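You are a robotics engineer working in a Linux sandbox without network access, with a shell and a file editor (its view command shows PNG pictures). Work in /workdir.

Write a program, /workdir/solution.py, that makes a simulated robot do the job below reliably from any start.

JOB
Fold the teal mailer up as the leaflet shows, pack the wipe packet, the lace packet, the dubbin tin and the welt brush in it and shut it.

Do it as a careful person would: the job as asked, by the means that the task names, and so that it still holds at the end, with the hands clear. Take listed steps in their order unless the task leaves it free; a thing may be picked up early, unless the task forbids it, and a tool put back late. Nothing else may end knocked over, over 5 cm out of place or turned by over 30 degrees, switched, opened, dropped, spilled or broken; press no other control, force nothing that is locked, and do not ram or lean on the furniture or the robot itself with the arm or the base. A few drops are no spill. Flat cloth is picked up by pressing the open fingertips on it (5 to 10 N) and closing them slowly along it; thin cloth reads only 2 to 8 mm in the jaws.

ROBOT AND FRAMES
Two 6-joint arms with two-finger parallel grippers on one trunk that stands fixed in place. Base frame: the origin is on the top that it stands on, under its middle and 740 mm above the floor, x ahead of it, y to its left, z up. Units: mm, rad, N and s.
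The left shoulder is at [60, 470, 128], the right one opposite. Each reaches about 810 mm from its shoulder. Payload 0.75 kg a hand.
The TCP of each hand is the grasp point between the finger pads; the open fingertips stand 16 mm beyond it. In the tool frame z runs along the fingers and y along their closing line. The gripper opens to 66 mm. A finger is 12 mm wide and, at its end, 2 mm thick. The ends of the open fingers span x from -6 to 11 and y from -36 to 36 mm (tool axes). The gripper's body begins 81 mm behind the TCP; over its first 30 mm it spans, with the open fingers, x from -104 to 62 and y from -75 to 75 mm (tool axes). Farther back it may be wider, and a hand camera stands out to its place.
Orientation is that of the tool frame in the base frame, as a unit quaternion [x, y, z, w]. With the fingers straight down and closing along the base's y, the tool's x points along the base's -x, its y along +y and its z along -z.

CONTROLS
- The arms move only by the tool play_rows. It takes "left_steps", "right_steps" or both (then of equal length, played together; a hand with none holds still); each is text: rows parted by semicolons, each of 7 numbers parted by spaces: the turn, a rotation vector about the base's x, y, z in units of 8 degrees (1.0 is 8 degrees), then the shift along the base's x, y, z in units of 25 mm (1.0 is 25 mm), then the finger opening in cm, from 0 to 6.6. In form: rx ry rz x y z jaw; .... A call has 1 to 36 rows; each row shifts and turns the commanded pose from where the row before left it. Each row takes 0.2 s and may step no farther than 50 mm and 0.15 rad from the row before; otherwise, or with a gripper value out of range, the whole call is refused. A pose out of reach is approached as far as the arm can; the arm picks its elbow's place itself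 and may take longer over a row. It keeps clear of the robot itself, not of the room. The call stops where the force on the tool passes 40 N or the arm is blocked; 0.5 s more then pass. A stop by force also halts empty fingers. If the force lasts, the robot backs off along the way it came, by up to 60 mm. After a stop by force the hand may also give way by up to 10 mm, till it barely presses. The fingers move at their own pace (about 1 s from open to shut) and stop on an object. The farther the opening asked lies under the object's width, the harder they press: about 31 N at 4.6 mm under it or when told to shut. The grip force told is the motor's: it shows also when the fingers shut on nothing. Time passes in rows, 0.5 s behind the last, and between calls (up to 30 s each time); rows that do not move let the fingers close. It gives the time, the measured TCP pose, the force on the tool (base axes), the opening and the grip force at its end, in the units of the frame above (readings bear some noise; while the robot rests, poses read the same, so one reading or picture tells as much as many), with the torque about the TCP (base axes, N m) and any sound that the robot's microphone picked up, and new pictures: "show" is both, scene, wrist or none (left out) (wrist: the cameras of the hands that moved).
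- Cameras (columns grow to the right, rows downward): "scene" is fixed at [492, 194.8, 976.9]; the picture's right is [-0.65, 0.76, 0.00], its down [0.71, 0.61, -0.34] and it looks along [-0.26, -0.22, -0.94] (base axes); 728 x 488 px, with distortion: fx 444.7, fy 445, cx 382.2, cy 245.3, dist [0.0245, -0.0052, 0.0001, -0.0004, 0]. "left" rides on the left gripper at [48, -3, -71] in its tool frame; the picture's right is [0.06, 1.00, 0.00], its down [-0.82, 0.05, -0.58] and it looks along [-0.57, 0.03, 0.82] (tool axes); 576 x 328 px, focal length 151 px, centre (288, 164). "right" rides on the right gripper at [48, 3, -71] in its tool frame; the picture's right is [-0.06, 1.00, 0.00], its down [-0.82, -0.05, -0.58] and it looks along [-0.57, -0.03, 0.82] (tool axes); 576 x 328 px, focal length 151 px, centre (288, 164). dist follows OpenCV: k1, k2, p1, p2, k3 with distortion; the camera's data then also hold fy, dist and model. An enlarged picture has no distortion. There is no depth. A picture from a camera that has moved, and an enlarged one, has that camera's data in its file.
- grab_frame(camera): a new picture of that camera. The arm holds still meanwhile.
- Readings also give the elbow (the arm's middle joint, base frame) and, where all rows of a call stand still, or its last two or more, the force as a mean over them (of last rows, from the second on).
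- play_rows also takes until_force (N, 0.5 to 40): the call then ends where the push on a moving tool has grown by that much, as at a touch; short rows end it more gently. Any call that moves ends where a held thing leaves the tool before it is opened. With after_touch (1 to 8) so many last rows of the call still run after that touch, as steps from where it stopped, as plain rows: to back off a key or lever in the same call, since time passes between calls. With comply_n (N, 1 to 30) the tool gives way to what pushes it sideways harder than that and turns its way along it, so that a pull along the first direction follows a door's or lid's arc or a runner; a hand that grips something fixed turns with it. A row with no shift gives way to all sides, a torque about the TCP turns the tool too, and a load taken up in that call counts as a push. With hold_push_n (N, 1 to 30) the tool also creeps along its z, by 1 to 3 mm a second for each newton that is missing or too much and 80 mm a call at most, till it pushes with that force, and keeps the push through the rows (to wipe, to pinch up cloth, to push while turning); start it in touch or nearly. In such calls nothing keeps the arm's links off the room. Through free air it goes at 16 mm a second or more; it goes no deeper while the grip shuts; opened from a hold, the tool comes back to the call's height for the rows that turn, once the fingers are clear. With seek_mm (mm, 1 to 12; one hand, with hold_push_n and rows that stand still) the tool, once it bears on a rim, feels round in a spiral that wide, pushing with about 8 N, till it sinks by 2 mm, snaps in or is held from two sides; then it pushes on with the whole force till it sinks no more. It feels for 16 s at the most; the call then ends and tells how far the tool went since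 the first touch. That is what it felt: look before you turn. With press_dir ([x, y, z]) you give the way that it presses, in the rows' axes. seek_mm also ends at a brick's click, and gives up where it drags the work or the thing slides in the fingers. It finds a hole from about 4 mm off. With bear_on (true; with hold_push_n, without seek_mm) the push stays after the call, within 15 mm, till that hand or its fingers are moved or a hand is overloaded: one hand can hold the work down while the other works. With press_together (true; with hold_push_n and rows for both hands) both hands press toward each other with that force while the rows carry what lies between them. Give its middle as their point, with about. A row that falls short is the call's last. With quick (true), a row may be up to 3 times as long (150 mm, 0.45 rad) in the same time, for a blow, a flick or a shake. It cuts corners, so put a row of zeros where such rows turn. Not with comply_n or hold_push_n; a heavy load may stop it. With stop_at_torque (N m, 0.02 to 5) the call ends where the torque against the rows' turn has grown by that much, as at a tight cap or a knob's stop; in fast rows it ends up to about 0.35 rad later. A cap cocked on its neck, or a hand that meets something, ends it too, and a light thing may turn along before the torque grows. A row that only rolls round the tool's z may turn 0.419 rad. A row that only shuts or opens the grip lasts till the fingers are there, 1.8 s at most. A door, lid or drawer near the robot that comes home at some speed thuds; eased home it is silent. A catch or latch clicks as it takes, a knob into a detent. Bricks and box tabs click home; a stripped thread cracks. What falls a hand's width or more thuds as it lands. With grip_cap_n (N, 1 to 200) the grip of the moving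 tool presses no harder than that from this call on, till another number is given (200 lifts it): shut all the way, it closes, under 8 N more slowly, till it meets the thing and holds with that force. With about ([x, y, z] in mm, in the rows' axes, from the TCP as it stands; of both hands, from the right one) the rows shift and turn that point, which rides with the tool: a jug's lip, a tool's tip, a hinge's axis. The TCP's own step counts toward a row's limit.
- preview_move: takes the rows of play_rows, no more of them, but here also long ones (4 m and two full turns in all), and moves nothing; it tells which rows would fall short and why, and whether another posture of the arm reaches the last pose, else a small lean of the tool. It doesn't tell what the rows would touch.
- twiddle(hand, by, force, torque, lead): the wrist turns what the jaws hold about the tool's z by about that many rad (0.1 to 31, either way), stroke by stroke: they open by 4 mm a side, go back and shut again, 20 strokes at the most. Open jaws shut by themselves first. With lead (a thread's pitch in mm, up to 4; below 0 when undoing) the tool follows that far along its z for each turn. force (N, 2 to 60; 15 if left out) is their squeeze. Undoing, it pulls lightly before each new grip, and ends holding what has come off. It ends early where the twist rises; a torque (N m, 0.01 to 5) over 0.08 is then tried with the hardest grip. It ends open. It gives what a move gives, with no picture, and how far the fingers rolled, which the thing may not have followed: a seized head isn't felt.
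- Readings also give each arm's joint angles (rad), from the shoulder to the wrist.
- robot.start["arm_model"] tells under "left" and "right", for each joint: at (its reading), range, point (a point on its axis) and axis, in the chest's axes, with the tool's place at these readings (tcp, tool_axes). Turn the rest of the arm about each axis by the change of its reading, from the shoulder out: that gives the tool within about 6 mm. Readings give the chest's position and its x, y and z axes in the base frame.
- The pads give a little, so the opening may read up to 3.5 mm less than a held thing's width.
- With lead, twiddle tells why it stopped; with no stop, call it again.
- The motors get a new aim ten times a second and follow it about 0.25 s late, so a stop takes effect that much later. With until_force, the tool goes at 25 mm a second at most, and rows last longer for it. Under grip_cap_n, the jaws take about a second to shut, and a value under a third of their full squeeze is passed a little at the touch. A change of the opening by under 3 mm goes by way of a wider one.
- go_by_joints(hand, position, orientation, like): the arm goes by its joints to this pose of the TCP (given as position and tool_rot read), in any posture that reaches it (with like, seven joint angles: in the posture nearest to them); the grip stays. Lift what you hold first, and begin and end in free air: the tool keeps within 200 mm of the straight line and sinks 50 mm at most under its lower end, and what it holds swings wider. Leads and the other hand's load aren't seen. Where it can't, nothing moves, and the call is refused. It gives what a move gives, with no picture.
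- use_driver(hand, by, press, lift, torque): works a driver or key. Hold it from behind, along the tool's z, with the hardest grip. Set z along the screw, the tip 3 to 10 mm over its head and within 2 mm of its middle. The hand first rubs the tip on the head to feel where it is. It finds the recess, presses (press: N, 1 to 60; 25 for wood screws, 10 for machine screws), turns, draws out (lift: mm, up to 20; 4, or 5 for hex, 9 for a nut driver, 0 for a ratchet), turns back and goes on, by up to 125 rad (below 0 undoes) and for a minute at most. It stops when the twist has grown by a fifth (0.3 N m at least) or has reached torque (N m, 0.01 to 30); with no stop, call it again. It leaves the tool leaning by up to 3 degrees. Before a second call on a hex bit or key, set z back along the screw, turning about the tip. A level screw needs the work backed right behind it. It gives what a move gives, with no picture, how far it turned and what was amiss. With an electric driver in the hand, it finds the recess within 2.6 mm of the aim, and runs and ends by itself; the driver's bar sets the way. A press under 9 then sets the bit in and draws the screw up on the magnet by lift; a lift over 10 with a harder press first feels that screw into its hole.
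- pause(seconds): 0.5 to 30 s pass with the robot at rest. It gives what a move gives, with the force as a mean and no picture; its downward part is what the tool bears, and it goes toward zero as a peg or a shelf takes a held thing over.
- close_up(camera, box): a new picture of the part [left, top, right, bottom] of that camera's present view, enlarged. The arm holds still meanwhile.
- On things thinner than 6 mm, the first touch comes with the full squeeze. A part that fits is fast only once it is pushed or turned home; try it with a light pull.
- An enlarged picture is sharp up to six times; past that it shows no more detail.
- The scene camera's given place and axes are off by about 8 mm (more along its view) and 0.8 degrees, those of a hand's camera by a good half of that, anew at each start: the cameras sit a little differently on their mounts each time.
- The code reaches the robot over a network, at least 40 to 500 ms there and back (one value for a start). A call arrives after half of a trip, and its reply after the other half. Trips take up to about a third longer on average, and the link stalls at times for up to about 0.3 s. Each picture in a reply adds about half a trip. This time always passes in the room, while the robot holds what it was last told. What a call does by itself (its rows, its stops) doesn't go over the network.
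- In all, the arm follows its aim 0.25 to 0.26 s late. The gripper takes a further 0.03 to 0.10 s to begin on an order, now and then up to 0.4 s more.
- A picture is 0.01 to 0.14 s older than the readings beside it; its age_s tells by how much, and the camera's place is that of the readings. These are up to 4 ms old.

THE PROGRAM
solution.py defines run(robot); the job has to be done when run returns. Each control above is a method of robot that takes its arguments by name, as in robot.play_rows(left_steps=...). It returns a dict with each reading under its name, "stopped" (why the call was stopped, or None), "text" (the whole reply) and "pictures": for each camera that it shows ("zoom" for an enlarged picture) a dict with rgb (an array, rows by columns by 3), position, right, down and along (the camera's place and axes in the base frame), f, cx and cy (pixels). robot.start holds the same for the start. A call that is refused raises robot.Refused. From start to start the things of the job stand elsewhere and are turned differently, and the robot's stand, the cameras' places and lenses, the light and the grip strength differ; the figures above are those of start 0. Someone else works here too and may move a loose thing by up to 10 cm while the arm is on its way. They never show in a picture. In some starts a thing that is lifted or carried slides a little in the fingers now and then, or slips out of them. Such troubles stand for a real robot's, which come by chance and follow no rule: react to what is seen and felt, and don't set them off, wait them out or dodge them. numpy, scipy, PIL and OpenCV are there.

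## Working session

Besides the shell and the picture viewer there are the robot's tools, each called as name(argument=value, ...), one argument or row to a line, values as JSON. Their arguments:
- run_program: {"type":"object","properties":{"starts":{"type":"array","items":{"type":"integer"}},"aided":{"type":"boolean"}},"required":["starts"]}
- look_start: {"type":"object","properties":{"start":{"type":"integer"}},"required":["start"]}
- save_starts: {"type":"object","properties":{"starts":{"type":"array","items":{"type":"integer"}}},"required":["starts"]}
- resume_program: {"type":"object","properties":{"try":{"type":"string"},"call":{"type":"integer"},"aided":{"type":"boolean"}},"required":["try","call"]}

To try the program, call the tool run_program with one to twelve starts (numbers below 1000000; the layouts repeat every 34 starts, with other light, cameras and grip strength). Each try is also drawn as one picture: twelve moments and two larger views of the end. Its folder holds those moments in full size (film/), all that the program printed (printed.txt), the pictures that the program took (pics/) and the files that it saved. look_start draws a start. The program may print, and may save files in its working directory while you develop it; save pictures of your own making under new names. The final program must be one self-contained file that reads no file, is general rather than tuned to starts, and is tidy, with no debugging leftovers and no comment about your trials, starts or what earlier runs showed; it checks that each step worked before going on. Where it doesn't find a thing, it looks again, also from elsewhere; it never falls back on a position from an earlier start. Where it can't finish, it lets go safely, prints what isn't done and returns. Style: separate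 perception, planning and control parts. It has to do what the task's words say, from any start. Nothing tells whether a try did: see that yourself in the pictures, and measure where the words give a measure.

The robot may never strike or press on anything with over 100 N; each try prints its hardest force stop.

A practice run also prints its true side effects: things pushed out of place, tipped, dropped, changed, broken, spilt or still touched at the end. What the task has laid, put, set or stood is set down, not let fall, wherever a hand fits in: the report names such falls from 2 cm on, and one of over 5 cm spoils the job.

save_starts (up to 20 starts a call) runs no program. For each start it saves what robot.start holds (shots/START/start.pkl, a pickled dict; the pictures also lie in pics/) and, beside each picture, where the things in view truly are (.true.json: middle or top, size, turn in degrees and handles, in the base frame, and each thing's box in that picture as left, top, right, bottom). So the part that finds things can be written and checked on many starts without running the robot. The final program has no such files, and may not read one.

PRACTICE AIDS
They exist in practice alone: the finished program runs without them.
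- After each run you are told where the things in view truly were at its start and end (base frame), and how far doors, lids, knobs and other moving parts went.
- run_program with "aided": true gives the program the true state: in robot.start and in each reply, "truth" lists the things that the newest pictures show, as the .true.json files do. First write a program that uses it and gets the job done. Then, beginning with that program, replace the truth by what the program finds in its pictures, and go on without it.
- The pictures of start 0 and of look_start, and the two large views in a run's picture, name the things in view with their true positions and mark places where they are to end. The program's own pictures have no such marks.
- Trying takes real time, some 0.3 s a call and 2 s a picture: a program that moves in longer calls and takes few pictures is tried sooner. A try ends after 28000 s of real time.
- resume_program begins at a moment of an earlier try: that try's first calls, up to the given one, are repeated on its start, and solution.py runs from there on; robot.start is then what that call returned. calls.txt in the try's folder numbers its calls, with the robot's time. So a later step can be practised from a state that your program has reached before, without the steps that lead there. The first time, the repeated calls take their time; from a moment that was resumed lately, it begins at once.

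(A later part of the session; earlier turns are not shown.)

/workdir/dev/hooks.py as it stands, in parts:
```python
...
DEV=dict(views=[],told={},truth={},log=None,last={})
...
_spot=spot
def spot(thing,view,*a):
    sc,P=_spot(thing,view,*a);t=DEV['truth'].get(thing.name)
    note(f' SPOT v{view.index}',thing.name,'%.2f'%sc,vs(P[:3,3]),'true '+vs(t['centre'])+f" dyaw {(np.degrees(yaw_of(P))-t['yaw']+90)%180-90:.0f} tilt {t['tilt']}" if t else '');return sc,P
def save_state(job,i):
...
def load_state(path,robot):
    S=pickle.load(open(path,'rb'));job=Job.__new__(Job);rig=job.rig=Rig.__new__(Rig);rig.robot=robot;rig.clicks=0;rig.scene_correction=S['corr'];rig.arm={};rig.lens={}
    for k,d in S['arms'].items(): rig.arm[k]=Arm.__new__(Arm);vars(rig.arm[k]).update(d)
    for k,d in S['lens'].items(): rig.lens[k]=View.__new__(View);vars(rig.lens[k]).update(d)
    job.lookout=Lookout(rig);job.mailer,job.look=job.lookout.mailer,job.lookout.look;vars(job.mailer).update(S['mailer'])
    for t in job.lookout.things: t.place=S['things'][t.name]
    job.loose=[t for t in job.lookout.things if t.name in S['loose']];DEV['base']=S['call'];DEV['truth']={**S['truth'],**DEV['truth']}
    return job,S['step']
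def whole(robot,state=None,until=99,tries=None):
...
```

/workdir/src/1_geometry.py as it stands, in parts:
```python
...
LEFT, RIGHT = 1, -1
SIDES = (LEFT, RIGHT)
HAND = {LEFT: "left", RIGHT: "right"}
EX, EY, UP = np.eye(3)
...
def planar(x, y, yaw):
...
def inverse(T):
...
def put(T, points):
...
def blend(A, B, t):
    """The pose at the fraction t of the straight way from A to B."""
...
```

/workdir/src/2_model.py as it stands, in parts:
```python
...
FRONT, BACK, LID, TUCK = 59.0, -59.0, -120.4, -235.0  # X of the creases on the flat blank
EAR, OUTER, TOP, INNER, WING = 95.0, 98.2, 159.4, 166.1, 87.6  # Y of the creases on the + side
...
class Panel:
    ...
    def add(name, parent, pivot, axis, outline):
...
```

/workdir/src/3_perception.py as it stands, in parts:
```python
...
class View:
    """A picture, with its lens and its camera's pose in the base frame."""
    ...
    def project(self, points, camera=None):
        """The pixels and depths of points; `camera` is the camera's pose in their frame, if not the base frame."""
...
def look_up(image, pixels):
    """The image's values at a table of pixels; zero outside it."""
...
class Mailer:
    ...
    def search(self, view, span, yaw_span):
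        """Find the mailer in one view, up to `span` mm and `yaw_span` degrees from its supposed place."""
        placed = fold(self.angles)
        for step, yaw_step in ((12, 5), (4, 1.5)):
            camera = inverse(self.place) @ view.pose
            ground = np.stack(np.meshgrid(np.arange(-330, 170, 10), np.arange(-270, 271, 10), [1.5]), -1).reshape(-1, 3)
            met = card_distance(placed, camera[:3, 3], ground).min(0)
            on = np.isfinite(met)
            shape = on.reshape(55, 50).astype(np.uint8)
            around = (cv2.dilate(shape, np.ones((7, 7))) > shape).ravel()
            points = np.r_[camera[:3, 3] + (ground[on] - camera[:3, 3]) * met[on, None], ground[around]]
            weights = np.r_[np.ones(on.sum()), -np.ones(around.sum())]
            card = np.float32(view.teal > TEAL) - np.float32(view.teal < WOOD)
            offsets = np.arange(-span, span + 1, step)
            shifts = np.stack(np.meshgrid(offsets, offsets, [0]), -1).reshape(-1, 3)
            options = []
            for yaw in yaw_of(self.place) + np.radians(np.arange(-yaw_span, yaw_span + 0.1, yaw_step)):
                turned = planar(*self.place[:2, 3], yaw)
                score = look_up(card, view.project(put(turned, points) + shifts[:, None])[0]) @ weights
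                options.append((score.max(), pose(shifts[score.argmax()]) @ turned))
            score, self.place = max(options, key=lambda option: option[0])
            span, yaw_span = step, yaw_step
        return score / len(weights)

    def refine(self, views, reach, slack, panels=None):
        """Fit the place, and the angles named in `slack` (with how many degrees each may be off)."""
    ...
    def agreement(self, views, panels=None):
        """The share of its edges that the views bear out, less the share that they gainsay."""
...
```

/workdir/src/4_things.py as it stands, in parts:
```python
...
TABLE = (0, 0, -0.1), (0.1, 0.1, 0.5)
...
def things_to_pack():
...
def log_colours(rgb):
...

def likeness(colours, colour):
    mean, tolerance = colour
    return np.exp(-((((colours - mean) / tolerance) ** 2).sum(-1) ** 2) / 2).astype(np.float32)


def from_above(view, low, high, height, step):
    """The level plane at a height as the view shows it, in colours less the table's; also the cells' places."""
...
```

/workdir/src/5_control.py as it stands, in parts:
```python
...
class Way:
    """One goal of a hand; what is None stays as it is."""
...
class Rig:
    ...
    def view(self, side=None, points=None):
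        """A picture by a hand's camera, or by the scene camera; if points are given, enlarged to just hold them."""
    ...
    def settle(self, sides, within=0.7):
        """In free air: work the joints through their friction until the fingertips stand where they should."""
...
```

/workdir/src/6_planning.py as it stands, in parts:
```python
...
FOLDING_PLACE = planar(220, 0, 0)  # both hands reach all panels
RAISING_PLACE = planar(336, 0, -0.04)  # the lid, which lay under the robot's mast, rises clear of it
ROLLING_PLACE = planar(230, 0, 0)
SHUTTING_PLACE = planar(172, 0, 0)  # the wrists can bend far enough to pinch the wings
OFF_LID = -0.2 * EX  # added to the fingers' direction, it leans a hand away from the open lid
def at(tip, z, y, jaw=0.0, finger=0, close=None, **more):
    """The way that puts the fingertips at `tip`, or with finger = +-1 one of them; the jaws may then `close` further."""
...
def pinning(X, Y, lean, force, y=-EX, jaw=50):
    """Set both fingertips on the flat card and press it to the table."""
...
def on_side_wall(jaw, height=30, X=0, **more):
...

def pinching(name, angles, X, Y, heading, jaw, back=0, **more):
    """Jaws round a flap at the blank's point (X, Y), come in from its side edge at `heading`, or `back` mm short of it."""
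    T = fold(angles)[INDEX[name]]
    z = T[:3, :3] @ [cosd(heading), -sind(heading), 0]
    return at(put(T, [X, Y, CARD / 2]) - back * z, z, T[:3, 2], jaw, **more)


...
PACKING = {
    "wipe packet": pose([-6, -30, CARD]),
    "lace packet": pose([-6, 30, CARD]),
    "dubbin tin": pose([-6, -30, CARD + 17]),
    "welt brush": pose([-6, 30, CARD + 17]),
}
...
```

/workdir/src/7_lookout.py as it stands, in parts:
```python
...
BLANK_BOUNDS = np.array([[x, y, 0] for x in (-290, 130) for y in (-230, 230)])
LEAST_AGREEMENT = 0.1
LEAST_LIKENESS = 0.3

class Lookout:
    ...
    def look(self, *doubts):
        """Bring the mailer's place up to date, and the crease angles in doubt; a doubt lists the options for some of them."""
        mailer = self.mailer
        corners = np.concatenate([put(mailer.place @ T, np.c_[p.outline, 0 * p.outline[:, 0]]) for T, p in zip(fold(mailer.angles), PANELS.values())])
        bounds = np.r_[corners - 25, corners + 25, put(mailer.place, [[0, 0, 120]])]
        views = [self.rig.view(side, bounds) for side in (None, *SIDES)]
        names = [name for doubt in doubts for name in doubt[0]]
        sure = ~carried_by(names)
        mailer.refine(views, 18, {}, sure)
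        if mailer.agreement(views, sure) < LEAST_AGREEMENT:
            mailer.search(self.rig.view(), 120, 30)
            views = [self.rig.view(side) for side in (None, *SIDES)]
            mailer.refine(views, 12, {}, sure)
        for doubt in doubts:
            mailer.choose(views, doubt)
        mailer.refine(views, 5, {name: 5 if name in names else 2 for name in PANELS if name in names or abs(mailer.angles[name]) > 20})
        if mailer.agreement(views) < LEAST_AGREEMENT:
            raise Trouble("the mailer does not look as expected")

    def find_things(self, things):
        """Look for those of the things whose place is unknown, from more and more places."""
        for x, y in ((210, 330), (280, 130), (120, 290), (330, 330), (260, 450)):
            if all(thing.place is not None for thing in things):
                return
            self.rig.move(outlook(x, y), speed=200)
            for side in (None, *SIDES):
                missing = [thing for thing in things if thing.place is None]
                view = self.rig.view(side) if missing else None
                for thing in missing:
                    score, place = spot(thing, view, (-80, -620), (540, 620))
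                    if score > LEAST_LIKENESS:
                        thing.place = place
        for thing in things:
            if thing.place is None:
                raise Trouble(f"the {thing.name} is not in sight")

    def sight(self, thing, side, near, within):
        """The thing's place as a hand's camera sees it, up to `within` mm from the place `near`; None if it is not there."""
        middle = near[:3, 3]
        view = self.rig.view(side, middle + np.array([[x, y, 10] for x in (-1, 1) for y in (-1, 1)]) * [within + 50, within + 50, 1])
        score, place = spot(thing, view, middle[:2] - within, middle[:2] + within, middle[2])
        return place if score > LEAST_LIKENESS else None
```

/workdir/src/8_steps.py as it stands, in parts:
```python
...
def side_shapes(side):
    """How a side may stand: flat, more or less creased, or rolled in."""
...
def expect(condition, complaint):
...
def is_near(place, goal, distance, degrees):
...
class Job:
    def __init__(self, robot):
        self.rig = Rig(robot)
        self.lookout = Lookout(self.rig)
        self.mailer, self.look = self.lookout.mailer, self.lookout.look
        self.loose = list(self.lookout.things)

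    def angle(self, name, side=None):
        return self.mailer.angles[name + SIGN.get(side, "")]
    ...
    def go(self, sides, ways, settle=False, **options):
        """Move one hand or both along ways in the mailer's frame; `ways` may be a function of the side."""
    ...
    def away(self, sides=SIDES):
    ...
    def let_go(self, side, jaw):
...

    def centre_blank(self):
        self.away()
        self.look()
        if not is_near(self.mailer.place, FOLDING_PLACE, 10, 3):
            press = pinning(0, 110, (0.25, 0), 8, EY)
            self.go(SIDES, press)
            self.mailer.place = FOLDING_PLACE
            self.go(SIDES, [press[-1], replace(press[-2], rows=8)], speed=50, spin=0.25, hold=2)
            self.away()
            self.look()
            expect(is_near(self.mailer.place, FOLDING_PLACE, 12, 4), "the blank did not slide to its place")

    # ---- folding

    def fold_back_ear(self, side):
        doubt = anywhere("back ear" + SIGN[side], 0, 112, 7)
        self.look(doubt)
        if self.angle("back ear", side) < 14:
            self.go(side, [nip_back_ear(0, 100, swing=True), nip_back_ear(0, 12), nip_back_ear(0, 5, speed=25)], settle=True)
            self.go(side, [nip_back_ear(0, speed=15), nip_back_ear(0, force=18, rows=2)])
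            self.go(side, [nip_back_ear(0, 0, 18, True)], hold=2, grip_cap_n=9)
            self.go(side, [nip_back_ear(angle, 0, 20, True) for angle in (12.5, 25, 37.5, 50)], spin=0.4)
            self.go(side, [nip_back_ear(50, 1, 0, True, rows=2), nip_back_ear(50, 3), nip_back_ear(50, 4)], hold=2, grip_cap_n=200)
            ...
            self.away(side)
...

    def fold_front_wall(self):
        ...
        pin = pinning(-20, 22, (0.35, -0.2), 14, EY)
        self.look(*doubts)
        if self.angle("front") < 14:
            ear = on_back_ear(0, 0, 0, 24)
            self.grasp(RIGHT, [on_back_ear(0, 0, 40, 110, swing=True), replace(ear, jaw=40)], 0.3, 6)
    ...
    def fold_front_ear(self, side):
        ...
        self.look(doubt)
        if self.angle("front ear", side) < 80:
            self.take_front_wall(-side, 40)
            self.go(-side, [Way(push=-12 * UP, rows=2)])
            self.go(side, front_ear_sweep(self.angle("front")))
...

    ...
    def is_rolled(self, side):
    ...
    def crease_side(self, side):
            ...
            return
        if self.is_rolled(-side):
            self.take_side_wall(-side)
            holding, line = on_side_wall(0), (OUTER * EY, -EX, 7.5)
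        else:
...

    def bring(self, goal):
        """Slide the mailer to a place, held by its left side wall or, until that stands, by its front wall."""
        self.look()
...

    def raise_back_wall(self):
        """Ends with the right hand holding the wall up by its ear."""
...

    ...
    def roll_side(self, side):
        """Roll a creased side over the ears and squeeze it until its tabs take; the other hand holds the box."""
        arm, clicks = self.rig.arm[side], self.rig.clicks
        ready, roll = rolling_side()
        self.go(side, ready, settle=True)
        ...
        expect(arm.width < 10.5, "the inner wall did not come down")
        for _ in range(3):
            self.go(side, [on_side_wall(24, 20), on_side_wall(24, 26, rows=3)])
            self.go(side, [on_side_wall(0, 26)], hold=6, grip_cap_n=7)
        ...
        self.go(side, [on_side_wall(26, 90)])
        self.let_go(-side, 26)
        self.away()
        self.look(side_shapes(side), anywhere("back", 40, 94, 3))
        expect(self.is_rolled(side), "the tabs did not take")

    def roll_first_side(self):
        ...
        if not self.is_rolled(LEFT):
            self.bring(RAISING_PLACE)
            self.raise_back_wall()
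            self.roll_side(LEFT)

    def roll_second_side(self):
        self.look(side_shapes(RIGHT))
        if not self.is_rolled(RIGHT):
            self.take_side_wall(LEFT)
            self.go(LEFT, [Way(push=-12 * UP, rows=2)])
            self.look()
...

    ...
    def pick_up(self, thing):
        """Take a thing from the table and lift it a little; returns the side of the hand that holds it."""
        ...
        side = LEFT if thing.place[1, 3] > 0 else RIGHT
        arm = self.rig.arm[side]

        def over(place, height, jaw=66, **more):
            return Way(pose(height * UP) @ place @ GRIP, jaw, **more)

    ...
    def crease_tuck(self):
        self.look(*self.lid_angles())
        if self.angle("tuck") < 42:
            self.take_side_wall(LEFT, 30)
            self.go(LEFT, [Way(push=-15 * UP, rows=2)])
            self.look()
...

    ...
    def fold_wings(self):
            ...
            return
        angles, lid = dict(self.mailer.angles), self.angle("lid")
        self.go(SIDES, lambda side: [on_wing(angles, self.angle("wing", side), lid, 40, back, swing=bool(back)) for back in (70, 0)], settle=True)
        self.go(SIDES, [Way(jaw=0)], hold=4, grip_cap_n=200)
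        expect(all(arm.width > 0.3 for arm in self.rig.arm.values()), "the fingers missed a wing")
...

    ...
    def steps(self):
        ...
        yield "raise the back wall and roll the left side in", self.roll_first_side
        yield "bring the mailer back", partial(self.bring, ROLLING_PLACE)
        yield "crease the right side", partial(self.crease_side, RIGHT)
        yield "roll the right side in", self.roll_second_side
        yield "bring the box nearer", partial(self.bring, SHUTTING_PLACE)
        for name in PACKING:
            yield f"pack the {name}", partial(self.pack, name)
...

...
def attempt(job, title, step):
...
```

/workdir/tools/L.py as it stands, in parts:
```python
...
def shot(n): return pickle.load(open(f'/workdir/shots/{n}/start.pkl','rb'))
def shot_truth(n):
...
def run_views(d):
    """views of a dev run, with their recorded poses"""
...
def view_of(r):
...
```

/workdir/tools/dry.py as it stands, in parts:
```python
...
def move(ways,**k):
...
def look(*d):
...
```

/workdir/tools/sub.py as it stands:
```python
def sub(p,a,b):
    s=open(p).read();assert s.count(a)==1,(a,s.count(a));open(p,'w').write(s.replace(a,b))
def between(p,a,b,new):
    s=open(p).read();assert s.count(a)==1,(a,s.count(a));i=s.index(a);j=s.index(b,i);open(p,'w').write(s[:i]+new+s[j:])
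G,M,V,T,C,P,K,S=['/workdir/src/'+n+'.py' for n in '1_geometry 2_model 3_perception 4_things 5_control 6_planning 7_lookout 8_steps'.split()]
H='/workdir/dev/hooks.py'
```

```bash
cd /workdir/tools && python3 -c "
from L import *
names={}
for n in range(34):
    for k,t in shot_truth(n).items():
        if not k.startswith('teal mailer '): names.setdefault(k,[]).append(t.get('centre',t.get('top')))
for k,v in names.items(): print(k,len(v),np.min(v,0),np.max(v,0))
"; grep -h LOOK ../runs/060_start{0,23,3}/log.txt | awk '{print $1,$3,$4,$5}' | tr '\n' ' ' | cut -c1-2500
```

```text
teal mailer 34 [159. -50.   2.] [362. 105.   2.]
wipe packet 34 [  5. 184.   9.] [382. 429.   9.]
lace packet 34 [ -9. 195.   9.] [383. 489.   9.]
dubbin tin 34 [   6. -498.    9.] [ 418. -173.    9.]
welt brush 34 [  -9. -414.   10.] [ 398. -146.   10.]
LOOK0 (185 -5 27) LOOK1 (213 -1 9) LOOK2 (213 -1 9) LOOK3 (218 -0 5) LOOK0 (227 5 -2) LOOK1 (227 5 -2) LOOK2 (227 4 -2) LOOK3 (227 4 -2) LOOK4 (225 -2 -2) LOOK5 (225 -2 -2) LOOK6 (225 -1 -2) LOOK7 (225 -1 -2) LOOK8 (224 3 -2) LOOK9 (224 2 -2) LOOK10 (218 -2 -2) LOOK11 (218 -1 -1) LOOK12 (213 -4 0) LOOK13 (213 -4 0) LOOK14 (213 -5 2) LOOK15 (213 -5 2) LOOK16 (223 -3 1) LOOK17 (223 -3 1) LOOK18 (223 -6 3) LOOK19 (223 -5 3) LOOK20 (223 -10 6) LOOK21 (223 -10 6) LOOK22 (337 -2 0) LOOK23 (357 -5 2) LOOK24 (357 -5 2) LOOK25 (357 -5 2) LOOK26 (356 -5 2) LOOK27 (260 -30 -22) LOOK28 (261 -29 -22) LOOK29 (264 -29 -22) LOOK30 (336 -2 -1) LOOK31 (334 -4 -1) LOOK32 (245 -12 -14) LOOK33 (249 -13 -12) LOOK0 (361 8 16) LOOK1 (242 -3 3) LOOK2 (242 -3 4) LOOK3 (227 -1 1) LOOK4 (227 -1 1) LOOK5 (227 -3 1) LOOK6 (228 -3 1) LOOK7 (226 -8 1) LOOK8 (226 -8 1) LOOK9 (226 -5 1) LOOK10 (226 -5 1) LOOK11 (224 1 1) LOOK12 (224 1 1) LOOK13 (221 -2 2) LOOK14 (221 -1 2) LOOK15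 (217 -3 3) LOOK16 (217 -3 3) LOOK17 (218 -4 2) LOOK18 (218 -4 2) LOOK19 (217 -4 3) LOOK20 (217 -4 3) LOOK21 (218 -5 3) LOOK22 (218 -5 3) LOOK23 (335 1 -2) LOOK24 (350 1 -0) LOOK25 (350 1 -0) LOOK26 (350 1 -0) LOOK27 (350 1 -0) LOOK28 (258 -26 -20) LOOK29 (260 -27 -19) LOOK30 (258 -26 -19) LOOK31 (258 -26 -19) LOOK32 (333 6 0) LOOK33 (342 8 3) LOOK34 (343 9 3) LOOK35 (344 9 3) LOOK36 (345 10 2) LOOK37 (221 7 6) LOOK38 (220 9 6) LOOK39 (219 10 6) LOOK40 (219 10 7) LOOK41 (217 10 8) 
```

View /workdir/start0/pics/000_scene.png

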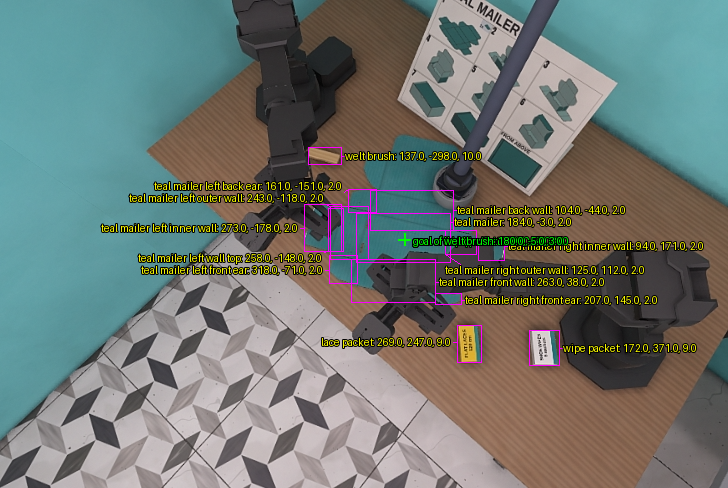

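```bash
cd /workdir/tools && cat > t9.py <<'E'
from L import *
np.set_printoptions(precision=2)
def wood(img):
    e=log_colours(img[::4,::4]).reshape(-1,3);w=e[(e[:,0]>.15)&(e[:,1]<-.1)];return np.median(w,0) if len(w) else np.zeros(3),len(w)/len(e)
D=run_views('../runs/062_start3');s=shot(3)
for side in (None,1,-1):
    print(side,'start',*wood(View(s['pictures'][HAND.get(side,'scene')]).image))
    for i,r in enumerate(D['views']):
        if r['side']==side and (i>28 and r['by']!='<listcomp>' or i<3): print('  ',i,r['by'],*wood(view_of(r).image))
E
python3 t9.py
```

```text
None start [ 0.28 -0.31  4.66] 0.2729688344442443
   0 look [ 0.29 -0.31  4.64] 0.6139434336155648
   32 look [ 0.29 -0.32  4.61] 0.5599891911367321
   37 look [ 0.29 -0.32  4.62] 0.5746261934786525
   42 look [ 0.29 -0.32  4.62] 0.5805260313457035
   47 look [ 0.29 -0.32  4.61] 0.5818321023239056
   50 find_things [ 0.28 -0.31  4.7 ] 0.35718789407314
1 start [ 0.29 -0.28  4.82] 0.2956470189701897
   1 look [ 0.28 -0.3   4.67] 0.2690548780487805
   30 sight [ 0.31 -0.31  4.76] 0.5658875338753387
   31 sight [ 0.27 -0.3   4.68] 0.07079945799457994
   33 look [ 0.28 -0.29  4.74] 0.29903455284552843
   35 sight [ 0.3  -0.29  4.79] 0.6539634146341463
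   36 sight [ 0.27 -0.3   4.95] 0.13846544715447154
   38 look [ 0.28 -0.29  4.64] 0.32020663956639567
   43 look [ 0.28 -0.29  4.66] 0.3270663956639566
   48 look [ 0.27 -0.29  4.8 ] 0.33976964769647694
   51 find_things [ 0.28 -0.28  4.8 ] 0.35060975609756095
   53 sight [ 0.28 -0.27  4.9 ] 0.35154132791327913
-1 start [ 0.25 -0.29  4.7 ] 0.32808265582655827
   2 look [ 0.24 -0.26  4.69] 0.35196476964769646
   29 look [ 0.24 -0.26  4.75] 0.4325880758807588
   34 look [ 0.24 -0.26  4.89] 0.4386009485094851
   39 look [ 0.24 -0.26  4.9 ] 0.4529979674796748
   40 sight [ 0.25 -0.3   4.65] 0.49762872628726285
   41 sight [ 0.23 -0.3   4.74] 0.1654810298102981
   44 look [ 0.23 -0.26  4.74] 0.3652608401084011
   45 sight [ 0.24 -0.28  4.57] 0.6465955284552846
   46 sight [ 0.24 -0.3   4.81] 0.1777608401084011
   49 look [ 0.23 -0.26  4.85] 0.3671239837398374
   52 find_things [ 0.23 -0.27  4.81] 0.3334180216802168
```

```bash
cd /workdir/tools && cat > t9.py <<'E'
from L import *
np.set_printoptions(precision=2)
D=run_views('../runs/062_start3');TH={t.name:t for t in things_to_pack()};tiles=[]
for i,n,g in ((31,'wipe packet',3),(36,'lace packet',3),(41,'dubbin tin',20),(46,'welt brush',20),(45,'welt brush',0)):
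    r=D['views'][i];v=view_of(r);c=np.array(D['views'][i+(1 if g else 0)]['truth'][n]['centre'][:2]);th=TH[n]
    col,cells=from_above(v,c-70,c+70,g+th.size[2],0.75);m=col.shape[0]//2
    print(n,np.median(col[m-8:m+8,m-8:m+8].reshape(-1,3),0),th.colour[0])
    img=look_up(v.image,v.project(cells)[0]);lk=likeness(col,th.colour)
    tiles.append(np.r_[img,np.dstack([lk*255]*3)])
cv2.imwrite('../view/a.png',np.concatenate(tiles,1)[...,::-1].astype(np.uint8))
E
python3 t9.py
```

```text
wipe packet [-0.19  0.21  0.48] (-0.23, 0.18, 0.7)
lace packet [-0.   -1.    0.08] (-0.08, -0.75, 0.45)
dubbin tin [-0.16  0.14  0.53] (-0.23, 0.18, 0.7)
welt brush [-0.01 -0.08  0.03] (-0.04, -0.07, 0.42)
welt brush [-0.03 -0.1   0.31] (-0.04, -0.07, 0.42)
```

View /workdir/view/a.png

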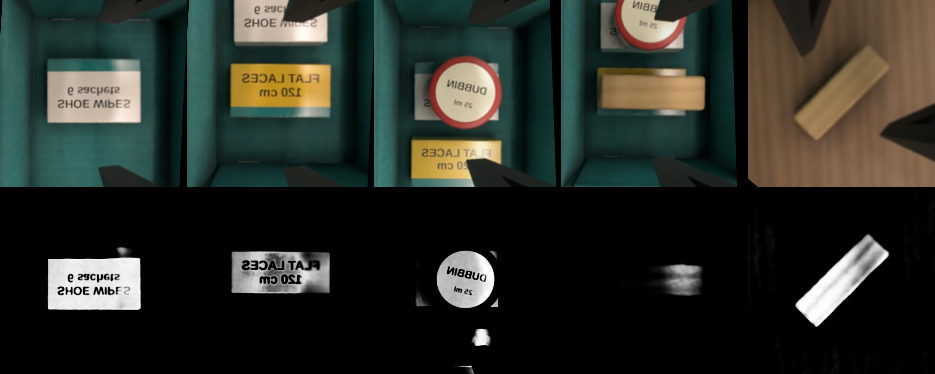

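```bash
cd /workdir/tools && cat > ed1.py <<'E'
from sub import *
# things: shade in the box, keep-out
sub(T,'''def likeness(colours, colour):
    mean, tolerance = colour
    return np.exp(-((((colours - mean) / tolerance) ** 2).sum(-1) ** 2) / 2).astype(np.float32)
''','''def likeness(colours, colour, shaded=False):
    mean, tolerance = colour
    gaps = (colours - mean) / tolerance / [1, 1, 4 if shaded else 1]
    return np.exp(-((gaps**2).sum(-1) ** 2) / 2).astype(np.float32)
''')
between(T,'def spot(thing','        options = []','''def spot(thing, view, low, high, box, ground=0.0):
    """Where between the corners low and high a view shows the thing: how well it does, and the place.

    It is sought on the table around the mailer's floor at `box`, or inside if the height of its ground is given.
    """
    yaws = np.arange(0, 1 if thing.round else 360 if thing.trim else 180, 12.0)
    for step, yaw_step in ((3.0, 3), (1.5, 1), (0.75, 0)):
        colours, cells = from_above(view, np.subtract(low, 70), np.add(high, 70), ground + thing.size[2], step)
        plain, trimmed = (likeness(colours, colour, ground > 0) for colour in (thing.colour, thing.trim or thing.colour))
        beyond = (np.abs(put(inverse(box), cells)[..., :2]) - [FRONT, OUTER]).max(-1)
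        on_table = (cv2.blur(likeness(colours, TABLE), (int(120 / step),) * 2) > 0.2) & (beyond > 20)
        allowed = (beyond < -10 if ground else on_table) & (cells[..., :2] >= low).all(-1) & (cells[..., :2] <= high).all(-1)
''')
sub(K,'spot(thing, view, (-80, -620), (540, 620))','spot(thing, view, (-80, -620), (540, 620), self.mailer.place)')
sub(K,'middle[:2] + within, middle[2])','middle[:2] + within, self.mailer.place, middle[2])')
# look: stricter
sub(K,'LEAST_AGREEMENT = 0.1\n','GOOD_AGREEMENT, LEAST_AGREEMENT = 0.55, 0.35\n')
sub(K,'''        if mailer.agreement(views, sure) < LEAST_AGREEMENT:
            mailer.search(self.rig.view(), 120, 30)
            views = [self.rig.view(side) for side in (None, *SIDES)]
            mailer.refine(views, 12, {}, sure)
''','''        nearby = mailer.agreement(views, sure), mailer.place
        if nearby[0] < GOOD_AGREEMENT:
            wide = [self.rig.view(side) for side in (None, *SIDES)]
            mailer.search(wide[0], 132, 40)
            mailer.refine(wide, 12, {}, sure)
            if mailer.agreement(wide, sure) > nearby[0] + 0.1:
                views = wide
            else:
                mailer.place = nearby[1]
''')
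# planning
sub(P,'''def pinching(name''','''def on_side_top(height, force=0, **more):
    """Shut fingertips over the inner edge of a rolled side's top."""
    return at((0, 93.5, 63.5 + height), -UP + 1.7 * OFF_LID, -EX, push=-force * UP, **more)


def pinching(name''')
# steps
between(S,'    def centre_blank(self):','    # ---- folding','''    def slide(self, goal):
        """Slide the blank under both hands' fingertips; they slip on it, so each stroke is made longer than the way left."""
        press = pinning(0, 110, (0.25, 0), 8, EY)
        for stretch in (1, 1.4, 1.4, 1.4, 1.4, 1.4):
            start = self.mailer.place
            self.go(SIDES, press)
            self.mailer.place = blend(start, goal, stretch)
            self.go(SIDES, [press[-1], replace(press[-2], rows=8)], speed=50, spin=0.25, hold=2)
            self.away()
            self.mailer.place = blend(start, goal, 0.65 * stretch)
            self.look()
            if is_near(self.mailer.place, goal, 9, 3):
                return

    def drag(self, goal):
        """Slide the mailer by its left side wall or, until that stands, by its front wall."""
        side = LEFT if self.is_rolled(LEFT) else RIGHT
        (self.take_side_wall if side == LEFT else self.take_front_wall)(side)
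        self.rig.move({side: [Way(goal @ inverse(self.mailer.place) @ self.rig.arm[side].goal)]}, speed=70)
        self.mailer.place = goal
        self.rig.settle([side])
        self.let_go(side, 30)
        self.away(side)
        self.look()

    def bring(self, goal, distance=9, degrees=3):
        """Bring the mailer to a place, unless it lies that near to it."""
        if not is_near(self.mailer.place, goal, distance, degrees):
            (self.drag if self.angle("front") > 60 else self.slide)(goal)
            expect(is_near(self.mailer.place, goal, 12, 5), "the mailer did not get to its place")

    def centre_blank(self):
        self.away()
        self.look()
        self.bring(FOLDING_PLACE)

''')
between(S,'    def bring(self, goal):\n        """Slide the mailer to a place, held','    def raise_back_wall','')
sub(S,'''        self.look(doubt)
        if self.angle("back ear", side) < 14:''','''        self.look(doubt)
        self.bring(FOLDING_PLACE, 25, 9)
        if self.angle("back ear", side) < 14:''')
sub(S,'''        self.look(*doubts)
        if self.angle("front") < 14:''','''        self.look(*doubts)
        self.bring(FOLDING_PLACE, 25, 9)
        if self.angle("front") < 14:''')
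sub(S,'''        if self.angle("front ear", side) < 80:
''','''        if self.angle("front ear", side) < 80:
            self.bring(FOLDING_PLACE, 25, 9)
''')
sub(S,'''            return
        if self.is_rolled(-side):''','''            return
        self.bring(ROLLING_PLACE, 25, 9)
        if self.is_rolled(-side):''')
sub(S,'''        arm, clicks = self.rig.arm[side], self.rig.clicks
        ready, roll''','''        arm = self.rig.arm[side]
        self.clicks_before[side] = self.rig.clicks
        ready, roll''')
between(S,'''        for _ in range(3):
            self.go(side, [on_side_wall(24, 20), on''','        self.let_go(-side, 26)','''        self.go(side, [on_side_wall(26, 20)], hold=2)
        self.go(side, [on_side_wall(26, 90)])
''')
sub(S,'''        expect(self.is_rolled(side), "the tabs did not take")
''','''        expect(self.is_rolled(side), "the side sprang open")

    def seat_tabs(self, side):
        """Press a rolled side's top down until both its tabs have clicked into the floor."""
        self.look(side_shapes(side))
        expect(self.is_rolled(side), "the side has sprung open")
        self.go(side, [on_side_top(50, swing=True), on_side_top(8)], settle=True)
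        self.go(side, [on_side_top(1, speed=25)])
        for force in (14, 20, 26):
            self.go(side, [on_side_top(0, force, rows=3)], hold=2)
            if self.rig.clicks >= self.clicks_before[side] + 2:
                break
        self.go(side, [on_side_top(0, rows=3), on_side_top(50)])
        self.away(side)
        expect(self.rig.clicks >= self.clicks_before[side] + 2, "the tabs did not click")
''')
sub(S,'''        self.loose = list(self.lookout.things)
''','''        self.loose = list(self.lookout.things)
        self.clicks_before = {}  # the count of clicks before each side was rolled
''')
sub(S,'''            self.bring(RAISING_PLACE)
''','''            self.bring(RAISING_PLACE, 6)
''')
sub(S,'''        if not self.is_rolled(RIGHT):
''','''        if not self.is_rolled(RIGHT):
            self.bring(ROLLING_PLACE, 25, 9)
''')
sub(S,'''        yield "bring the mailer back", partial(self.bring, ROLLING_PLACE)
''','''        yield "seat the left tabs", partial(self.seat_tabs, LEFT)
''')
sub(S,'''        yield "bring the box nearer", partial(self.bring, SHUTTING_PLACE)
''','''        yield "seat the right tabs", partial(self.seat_tabs, RIGHT)
''')
sub(S,'''        self.look()
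        side = self.pick_up(thing)
        place = self.mailer.place @ PACKING''','''        self.look()
        self.bring(SHUTTING_PLACE, 12, 4)
        side = self.pick_up(thing)
        place = self.mailer.place @ PACKING''')
sub(S,'''        if self.angle("tuck") < 42:
''','''        if self.angle("tuck") < 42:
            self.bring(SHUTTING_PLACE, 12, 4)
''')
sub(S,'''            return
        angles, lid = dict(self.mailer.angles), self.angle("lid")
''','''            return
        self.bring(SHUTTING_PLACE, 7, 3)
        angles, lid = dict(self.mailer.angles), self.angle("lid")
''')
sub(H,"rig.robot=robot;rig.clicks=0;","rig.robot=robot;rig.clicks=0;job.clicks_before={1:0,-1:0};")
E
python3 ed1.py && cat > t9.py <<'E'
from L import *
D=run_views('../runs/062_start3');TH={t.name:t for t in things_to_pack()}
for i,n,g in ((31,'wipe packet',3),(36,'lace packet',3),(41,'dubbin tin',20),(46,'welt brush',20),(45,'welt brush',0),(31,'lace packet',3),(36,'dubbin tin',20),(41,'welt brush',20)):
    r=D['views'][i];v=view_of(r);c=np.array(D['views'][i+(1 if g else 0)]['truth'][n]['centre'][:2]);th=TH[n];B=planar(172,1,0)
    if (i,n) in ((31,'lace packet'),(36,'dubbin tin'),(41,'welt brush')): c=np.array([166,-28 if 'tin' in n else 32])
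    sc,Q=spot(th,v,c-20,c+20,B,g);print(i,n,'%.2f'%sc,Q[:3,3],c)
for i in (50,51,52): print(spot(TH['welt brush'],view_of(D['views'][i]),(-80,-620),(540,620),B)[0])
E
python3 t9.py
cd /workdir; cat > dev/e.py <<'E'
@dev
def run(robot):
    job,_=load_state('/workdir/runs/062_start3/state17.pkl',robot);DEV['job']=job
    for side in SIDES:
        job.clicks_before[side]=job.rig.clicks
        attempt(job,'seat',partial(job.seat_tabs,side))
    save_state(job,17);whole(robot,'state17.pkl',tries=2)
E
./mk
```

```text
31 wipe packet 0.88 [166.2 -21.    3. ] [166. -28.]
36 lace packet 0.74 [165.5  22.    3. ] [166.  33.]
41 dubbin tin 0.52 [169.5 -28.2  20. ] [170. -27.]
46 welt brush 0.83 [169.8  31.8  20. ] [171.  33.]
45 welt brush 0.73 [ 139.2 -279.5    0. ] [ 139. -279.]
31 lace packet 0.00 [185.8  40.5   3. ] [166  32]
36 dubbin tin 0.02 [155. -18.  20.] [166 -28]
41 welt brush 0.11 [167.8  22.5  20. ] [166  32]
0.0052293683
0.0031165322
0.0039141993
```

resume_program(
  try="062_start3",
  call=527,
  aided=true,
)

```text
start 3: the program ran to its end; ended at 1232 s after 230 calls; force stops 4, the hardest at 44 N; side effects: none; picture: runs/063_start3/film.png
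truly, at the start (base frame, mm): teal mailer middle [362.0, 10.0, 2.0], turned 106.0 degrees; wipe packet middle [382.0, 429.0, 9.0], turned 127.0 degrees; teal mailer inside top [358.0, 9.0, 3.0], turned 106.0 degrees; lace packet middle [366.0, 320.0, 9.0], turned 166.0 degrees; dubbin tin middle [418.0, -331.0, 9.0], turned 132.0 degrees; welt brush middle [201.0, -234.0, 10.0], turned -21.0 degrees; teal mailer right inner wall middle [307.0, 198.0, 2.0], turned to 0.0 degrees (shut 90.0, open 0.0); teal mailer right wall top middle [316.0, 166.0, 2.0], turned to 0.0 degrees (shut 90.0, open 0.0); teal mailer right front ear middle [413.0, 151.0, 2.0], turned to -0.0 degrees (shut 90.0, open 0.0); teal mailer right outer wall middle [326.0, 134.0, 2.0], turned to -0.0 degrees (shut 90.0, open 0.0); teal mailer right back ear middle [244.0, 101.0, 2.0], turned to 0.0 degrees (shut 90.0, open 0.0); teal mailer left back ear middle [311.0, -131.0, 2.0], turned to 0.0 degrees (shut 90.0, open 0.0); teal mailer left lid wing middle [222.0, -145.0, 2.0], turned to 0.0 degrees (shut 90.0, open 0.0); teal mailer back wall middle [276.0, -15.0, 2.0], turned to -0.0 degrees (shut 90.0, open 0.0); teal mailer lid middle [192.0, -40.0, 2.0], turned to -0.0 degrees (shut 90.0, open 0.0); teal mailer front wall middle [448.0, 35.0, 2.0], turned to 0.0 degrees (shut 90.0, open 0.0)
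truly, at the end (base frame, mm): teal mailer middle [185.0, 5.0, 2.0], turned 87.0 degrees; wipe packet middle [176.0, -26.0, 12.0], turned -3.0 degrees; lace packet middle [179.0, 36.0, 12.0], turned 177.0 degrees; teal mailer right wall top middle [191.0, 100.0, 62.0], turned to 91.4 degrees (shut 90.0, open 0.0); teal mailer left wall top middle [180.0, -90.0, 62.0], turned to 91.4 degrees (shut 90.0, open 0.0); teal mailer right outer wall middle [191.0, 104.0, 32.0], turned to 89.5 degrees (shut 90.0, open 0.0); teal mailer left outer wall middle [179.0, -93.0, 32.0], turned to 89.5 degrees (shut 90.0, open 0.0); teal mailer right back ear middle [155.0, 102.0, 33.0], turned to 89.5 degrees (shut 90.0, open 0.0); teal mailer right lid wing middle [183.0, 93.0, 37.0], turned to 89.0 degrees (shut 90.0, open 0.0); teal mailer left front ear middle [215.0, -92.0, 33.0], turned to 89.5 degrees (shut 90.0, open 0.0); teal mailer right inner wall middle [190.0, 96.0, 32.0], turned to 87.9 degrees (shut 90.0, open 0.0); teal mailer right front ear middle [226.0, 98.0, 33.0], turned to 89.5 degrees (shut 90.0, open 0.0); teal mailer left inner wall middle [180.0, -86.0, 32.0], turned to 87.9 degrees (shut 90.0, open 0.0); teal mailer left lid wing middle [173.0, -82.0, 37.0], turned to 89.0 degrees (shut 90.0, open 0.0); teal mailer left back ear middle [144.0, -88.0, 33.0], turned to 89.5 degrees (shut 90.0, open 0.0); teal mailer lid middle [178.0, 6.0, 60.0], turned to 97.6 degrees (shut 90.0, open 0.0)
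truly, parts that move: teal mailer right inner wall turns from 90 (shut) to 0 (open) degrees: 0 at the start, 0 to 110.3 on the way, 87.9 at the end; teal mailer right wall top turns from 90 (shut) to 0 (open) degrees: 0 at the start, 0 to 92 on the way, 91.4 at the end; teal mailer right front ear turns from 90 (shut) to 0 (open) degrees: -0 at the start, -0 to 90 on the way, 89.5 at the end; teal mailer right outer wall turns from 90 (shut) to 0 (open) degrees: -0 at the start, -0 to 90.4 on the way, 89.5 at the end; teal mailer right back ear turns from 90 (shut) to 0 (open) degrees: 0 at the start, 0 to 90.9 on the way, 89.5 at the end; teal mailer left back ear turns from 90 (shut) to 0 (open) degrees: 0 at the start, 0 to 89.8 on the way, 89.5 at the end; teal mailer left lid wing turns from 90 (shut) to 0 (open) degrees: 0 at the start, -0.8 to 94.7 on the way, 89 at the end; teal mailer back wall turns from 90 (shut) to 0 (open) degrees: -0 at the start, -0 to 84.7 on the way, 84.7 at the end
```

```bash
cd /workdir && ./lg | cut -c1-210
```

```text
== runs/063_start3
 LOOK0 #530 (172 0 0) err(-1.2 -1.6 0.3) agree 0.86 outer+=90/90 top+=81/79 inner+=99/100 cpu2
 seat_tabs:1624 #535 t879 l(-1 93 69) e(-1 -0 -3) F(2 -4 -0) w0 | (173 2 2) 0  back=83 bear+=90 bear-=90 front=88 fear+=90 fear-=90 inner+=100 inner-=101 outer+=90 outer-=90 top+=79 top-=78
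 seat_tabs:1625 #536 t880 l(-0 93 66) e(-0 -1 1) F(-0 0 6) w0
 seat_tabs:1627 #537 t882 l(-0 92 65) e(-0 -1 2) F(-3 0 23) w0 inner+=95 top+=85
 seat_tabs:1627 #538 t884 l(-0 92 65) e(-0 -2 1) F(-1 -1 33) w0 inner+=90 top+=89
  STOP stopped in row 5 (left hand): the force on the tool passed its limit a
 seat_tabs:1627 #539 t885 l(-2 92 66) e(0 0 0) F(-0 1 1) w0 | (173 1 2) 1 
seat: stopped in row 5 (left hand): the force on the tool passed its limit at 42 N (the readings are from after the stop); the commanded pose is now the measured one
 LOOK1 #552 (175 -2 -1) err(-1.4 -1.6 0.1) agree 0.85 outer+=89/90 top+=81/90 inner+=99/89 cpu1
 seat_tabs:1624 #557 t912 l(-1 96 70) e(-1 2 -2) F(-0 1 0) w0 | (176 0 2) -1 
 seat_tabs:1625 #558 t913 l(0 94 65) e(0 1 0) F(1 1 6) w0
 seat_tabs:1627 #559 t915 l(0 93 64) e(0 -0 1) F(1 -0 26) w0
 seat_tabs:1627 #560 t916 l(0 93 64) e(0 -0 1) F(-0 -1 32) w0
  STOP stopped in row 4 (left hand): the force on the tool passed its limit a
 seat_tabs:1627 #561 t918 l(-2 93 66) e(0 0 0) F(-0 0 0) w0 | (176 -1 2) -1 
seat: stopped in row 4 (left hand): the force on the tool passed its limit at 44 N (the readings are from after the stop); the commanded pose is now the measured one
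 LOOK2 #574 (177 -3 -2) err(-1.8 -1.4 0.3) agree 0.84 outer+=89/90 top+=81/91 inner+=99/89 cpu1
 seat_tabs:1624 #579 t945 l(0 94 71) e(0 1 -0) F(1 -1 -2) w0 | (179 -2 2) -2 
 seat_tabs:1625 #580 t946 l(-2 94 65) e(-2 1 1) F(-1 0 5) w0
 seat_tabs:1627 #581 t948 l(-2 94 65) e(-2 1 1) F(-0 -0 26) w0
 seat_tabs:1627 #582 t950 l(-2 94 64) e(-2 0 1) F(1 -1 32) w0
  STOP stopped in row 4 (left hand): the force on the tool passed its limit a
 seat_tabs:1627 #583 t951 l(-3 93 66) e(0 0 0) F(-0 2 0) w0 | (178 -2 2) -2 
seat: stopped in row 4 (left hand): the force on the tool passed its limit at 44 N (the readings are from after the stop); the commanded pose is now the measured one
 LOOK3 #596 (180 -5 -3) err(-1.2 -1.9 0.2) agree 0.83 outer+=89/90 top+=81/91 inner+=99/89 cpu2
 seat_tabs:1624 #601 t978 l(-0 93 73) e(-0 -1 2) F(0 0 -2) w0 | (181 -3 2) -3 
 seat_tabs:1625 #602 t980 l(-0 94 65) e(-0 1 1) F(1 0 2) w0
 seat_tabs:1627 #603 t982 l(-1 94 65) e(-1 1 1) F(0 -0 24) w0
 seat_tabs:1627 #604 t983 l(-1 94 65) e(-1 1 1) F(-0 0 31) w0 top+=91
  STOP stopped in row 5 (left hand): the force on the tool passed its limit a
 seat_tabs:1627 #605 t985 l(-3 94 66) e(0 0 0) F(-1 2 -0) w0
seat: stopped in row 5 (left hand): the force on the tool passed its limit at 44 N (the readings are from after the stop); the commanded pose is now the measured one
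 LOOK4 #618 (182 -6 -4) err(-1.7 -1.7 0.4) agree 0.84 top+=81/91 inner+=99/89 outer-=90/90 top-=81/78 inner-=99/101 cpu2
 seat_tabs:1624 #623 t1012 r(0 -93 73) e(0 0 2) F(-2 -2 -0) w0 | (184 -4 2) -4 
 seat_tabs:1625 #624 t1014 r(1 -94 66) e(1 -0 2) F(1 -0 4) w0
  HEARD click, click
 seat_tabs:1627 #625 t1016 r(1 -93 65) e(1 1 1) F(-1 2 23) w0 inner-=91 top-=90
 seat_tabs:1630 #626 t1017 r(2 -93 115) e(2 1 1) F(0 0 -2) w0
STEP 17 pack the welt brush #729 t1022
 LOOK5 #732 (182 -6 -4) err(-1.7 -1.6 0.4) agree 0.84 top+=81/91 inner+=99/89 top-=81/89 inner-=99/91 cpu1
 pick_up:1668 #733 t1025 r(21 -250 192) e(1 -0 1) F(0 0 -2) w66
 SPOT v18 welt brush 0.71 (139 -280 0) true (139 -279 10) dyaw 0 tilt 0
 SPOT v19 welt brush 0.83 (182 25 20) true (183 26 30) dyaw 1 tilt 0
STEP 18 fold the tuck flap #755 t1057
 LOOK6 #758 (182 -6 -4) err(-1.8 -2.0 0.3) agree 0.84 lid=-1/0 tuck=1/-0 top+=81/91 inner+=99/89 wing+=-1/0 top-=81/89 inner-=99/91 wing-=0/1 cpu2
 grasp:1395 #763 t1067 l(29 94 30) e(-1 -1 -0) F(2 -4 -1) w35
 grasp:1396 #764 t1070 l(30 95 30) e(-0 -0 -0) F(1 -4 0) w8 | (183 -5 2) -4 
 crease_tuck:1731 #765 t1071 l(30 95 30) e(-0 -0 -0) F(-1 -1 22) w8
 LOOK7 #768 (182 -5 -4) err(-1.2 -0.4 0.3) agree 0.65 top+=81/91 inner+=99/90 top-=82/89 inner-=100/91 cpu1
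 grasp:1395 #773 t1081 r(-77 -64 200) e(-1 -1 -1) F(0 -1 -1) w40
 grasp:1396 #774 t1083 r(-78 -63 200) e(-2 -0 -1) F(0 -1 -0) w2
 crease_tuck:1735 #776 t1092 r(-57 -63 190) e(-2 0 -0) F(1 4 -0) w2 tuck=61
 crease_tuck:1736 #777 t1094 r(-57 -64 191) e(-2 -1 0) F(0 1 -2) w30 tuck=58
 crease_tuck:1737 #778 t1095 r(-26 -111 211) e(-3 -2 -1) F(1 2 -1) w30
 LOOK8 #785 (182 -7 -4) err(-1.2 -1.5 0.0) agree 0.85 lid=-1/-0 tuck=55/58 top+=81/90 inner+=99/90 wing+=-2/0 top-=82/89 inner-=100/91 wing-=-0/1 cpu2
STEP 19 fold the wings in #785 t1104
 LOOK9 #788 (182 -7 -4) err(-1.1 -1.5 0.0) agree 0.85 lid=-1/-0 tuck=55/58 top+=81/90 inner+=99/90 wing+=-2/0 top-=82/89 inner-=100/91 wing-=-0/1 cpu2
 grasp:1395 #792 t1116 l(0 95 30) e(0 -0 0) F(2 -3 -1) w36
 grasp:1396 #793 t1118 l(0 96 30) e(0 1 -0) F(1 -3 -0) w8 | (183 -4 2) -4 
 LOOK10 #805 (171 -0 -0) err(-1.6 -2.1 -0.5) agree 0.85 top+=81/88 inner+=99/92 top-=82/89 inner-=100/91 cpu1
 fold_wings:1753 #810 t1140 l(-71 121 139) e(0 -0 1) F(0 -2 -0) w40 r(-70 -120 140) e(1 1 2) F(-0 0 -2) w40 | (173 2 2) 0  top+=88
 fold_wings:1754 #811 t1142 l(-71 121 139) e(0 1 1) F(1 -2 -0) w2 r(-71 -119 142) e(0 2 4) F(-1 -1 0) w2
 fold_wings:1758 #812 t1151 l(-17 111 128) e(2 0 0) F(-2 0 3) w2 r(-18 -110 131) e(1 1 3) F(-2 -2 5) w2 | (173 1 2) 0  inner+=87 inner-=87 top+=92 top-=92 wing+=43 wing-=44
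 fold_wings:1759 #813 t1154 l(-10 85 126) e(2 -0 -2) F(-3 1 1) w2 r(-12 -84 129) e(-1 0 2) F(-2 -3 6) w2 | (173 1 4) 0 2 lid=26 tuck=56 wing+=93 wing-=95
 fold_wings:1760 #814 t1157 l(13 85 94) e(1 0 -3) F(-3 1 0) w2 r(13 -85 97) e(1 0 1) F(-2 -0 4) w2 | (171 2 2) 0  wing-=93
 fold_wings:1761 #815 t1159 l(12 88 95) e(0 0 -2) F(3 -4 -2) w14 r(13 -88 96) e(1 0 -1) F(4 4 -2) w14 | (170 2 2) 0  wing+=88 wing-=88
 fold_wings:1762 #816 t1162 l(54 142 158) e(0 1 -1) F(3 -3 0) w14 r(56 -143 159) e(2 -1 -1) F(3 3 -0) w14
 LOOK11 #821 (169 -0 0) err(-1.0 -2.1 0.0) agree 0.88 lid=50/26 tuck=57/55 top+=81/92 inner+=99/87 wing+=89/88 top-=82/92 inner-=100/87 wing-=82/88 cpu1
STEP 20 shut the lid #821 t1168
 LOOK12 #824 (169 -0 0) err(-0.9 -2.1 0.1) agree 0.88 lid=50/26 tuck=57/55 top+=81/92 inner+=99/87 wing+=89/88 top-=82/92 inner-=100/87 wing-=82/88 cpu1
 shut_lid:1772 #829 t1182 l(-67 61 7) e(-1 -1 1) F(-4 4 13) w0 lid=51
 shut_lid:1773 #830 t1184 l(-67 61 7) e(-2 -1 5) F(-2 5 35) w0
 shut_lid:1774 #835 t1192 r(24 47 141) e(1 -0 2) F(0 0 -2) w47 | (170 1 2) 0 
  follow(-0 0 -4) #837 t1194 r(24 47 131) e(-0 -3 -3) F(1 1 3) w47 lid=54
  follow(-0 0 -2) #838 t1196 r(27 49 130) e(1 -1 2) F(-1 -4 -0) w45 | (170 2 2) 0  tuck=60
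  follow(-0 0 -3) #839 t1198 r(27 49 127) e(2 -1 1) F(-1 -3 0) w42 | (169 1 2) 0  lid=56 tuck=70
  follow(-2 0 -4) #842 t1202 r(28 48 118) e(2 -2 -0) F(1 -4 2) w39 | (168 1 2) 0  lid=60 tuck=84
  follow(-2 1 -4) #843 t1203 r(26 50 112) e(-1 -0 0) F(0 -4 1) w36 | (169 1 2) 0  tuck=100
  follow(-2 1 -4) #844 t1205 r(26 50 107) e(-1 -0 0) F(2 -3 2) w35 | (168 1 2) -1  lid=63 tuck=107
  follow(-2 0 -4) #845 t1206 r(30 50 98) e(-1 -0 -0) F(-1 -3 3) w35 lid=68
  follow(-2 0 -4) #846 t1207 r(33 50 90) e(-1 -0 -0) F(0 -4 2) w35 lid=73 tuck=105
  follow(-1 0 -4) #847 t1209 r(37 49 81) e(-0 -1 -1) F(2 -1 3) w37 lid=78 tuck=100
  follow(-1 0 -3) #848 t1211 r(37 49 78) e(-2 -1 1) F(-2 -3 2) w37 lid=80 tuck=98
 shut_lid:1777 #849 t1213 r(48 50 79) e(3 -0 8) F(1 -0 8) w50 | (170 1 14) -1 12 tuck=94
 shut_lid:1778 #850 t1216 r(47 50 63) e(-8 0 2) F(-1 2 19) w50 | (181 4 2) -2  front=84 lid=98 tuck=81
 shut_lid:1779 #851 t1218 r(52 51 130) e(-2 1 -1) F(0 -0 -2) w50 | (185 5 2) -3 
 shut_lid:1780 #852 t1220 l(-75 133 90) e(5 1 -2) F(0 -3 -1) w0
 LOOK13 #858 (184 3 -3) err(-1.2 -1.9 -0.3) agree 0.79 lid=96/98 tuck=80/81 top+=81/91 inner+=99/88 wing+=69/89 top-=82/91 inner-=100/88 wing-=71/89 cpu1
DONE #858 back=85 bear+=90 bear-=90 front=84 fear+=90 fear-=90 inner+=88 inner-=88 lid=98 outer+=90 outer-=90 top+=91 top-=91 tuck=81 wing+=89 wing-=89
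END t=1230 real=563 cpu=27
```

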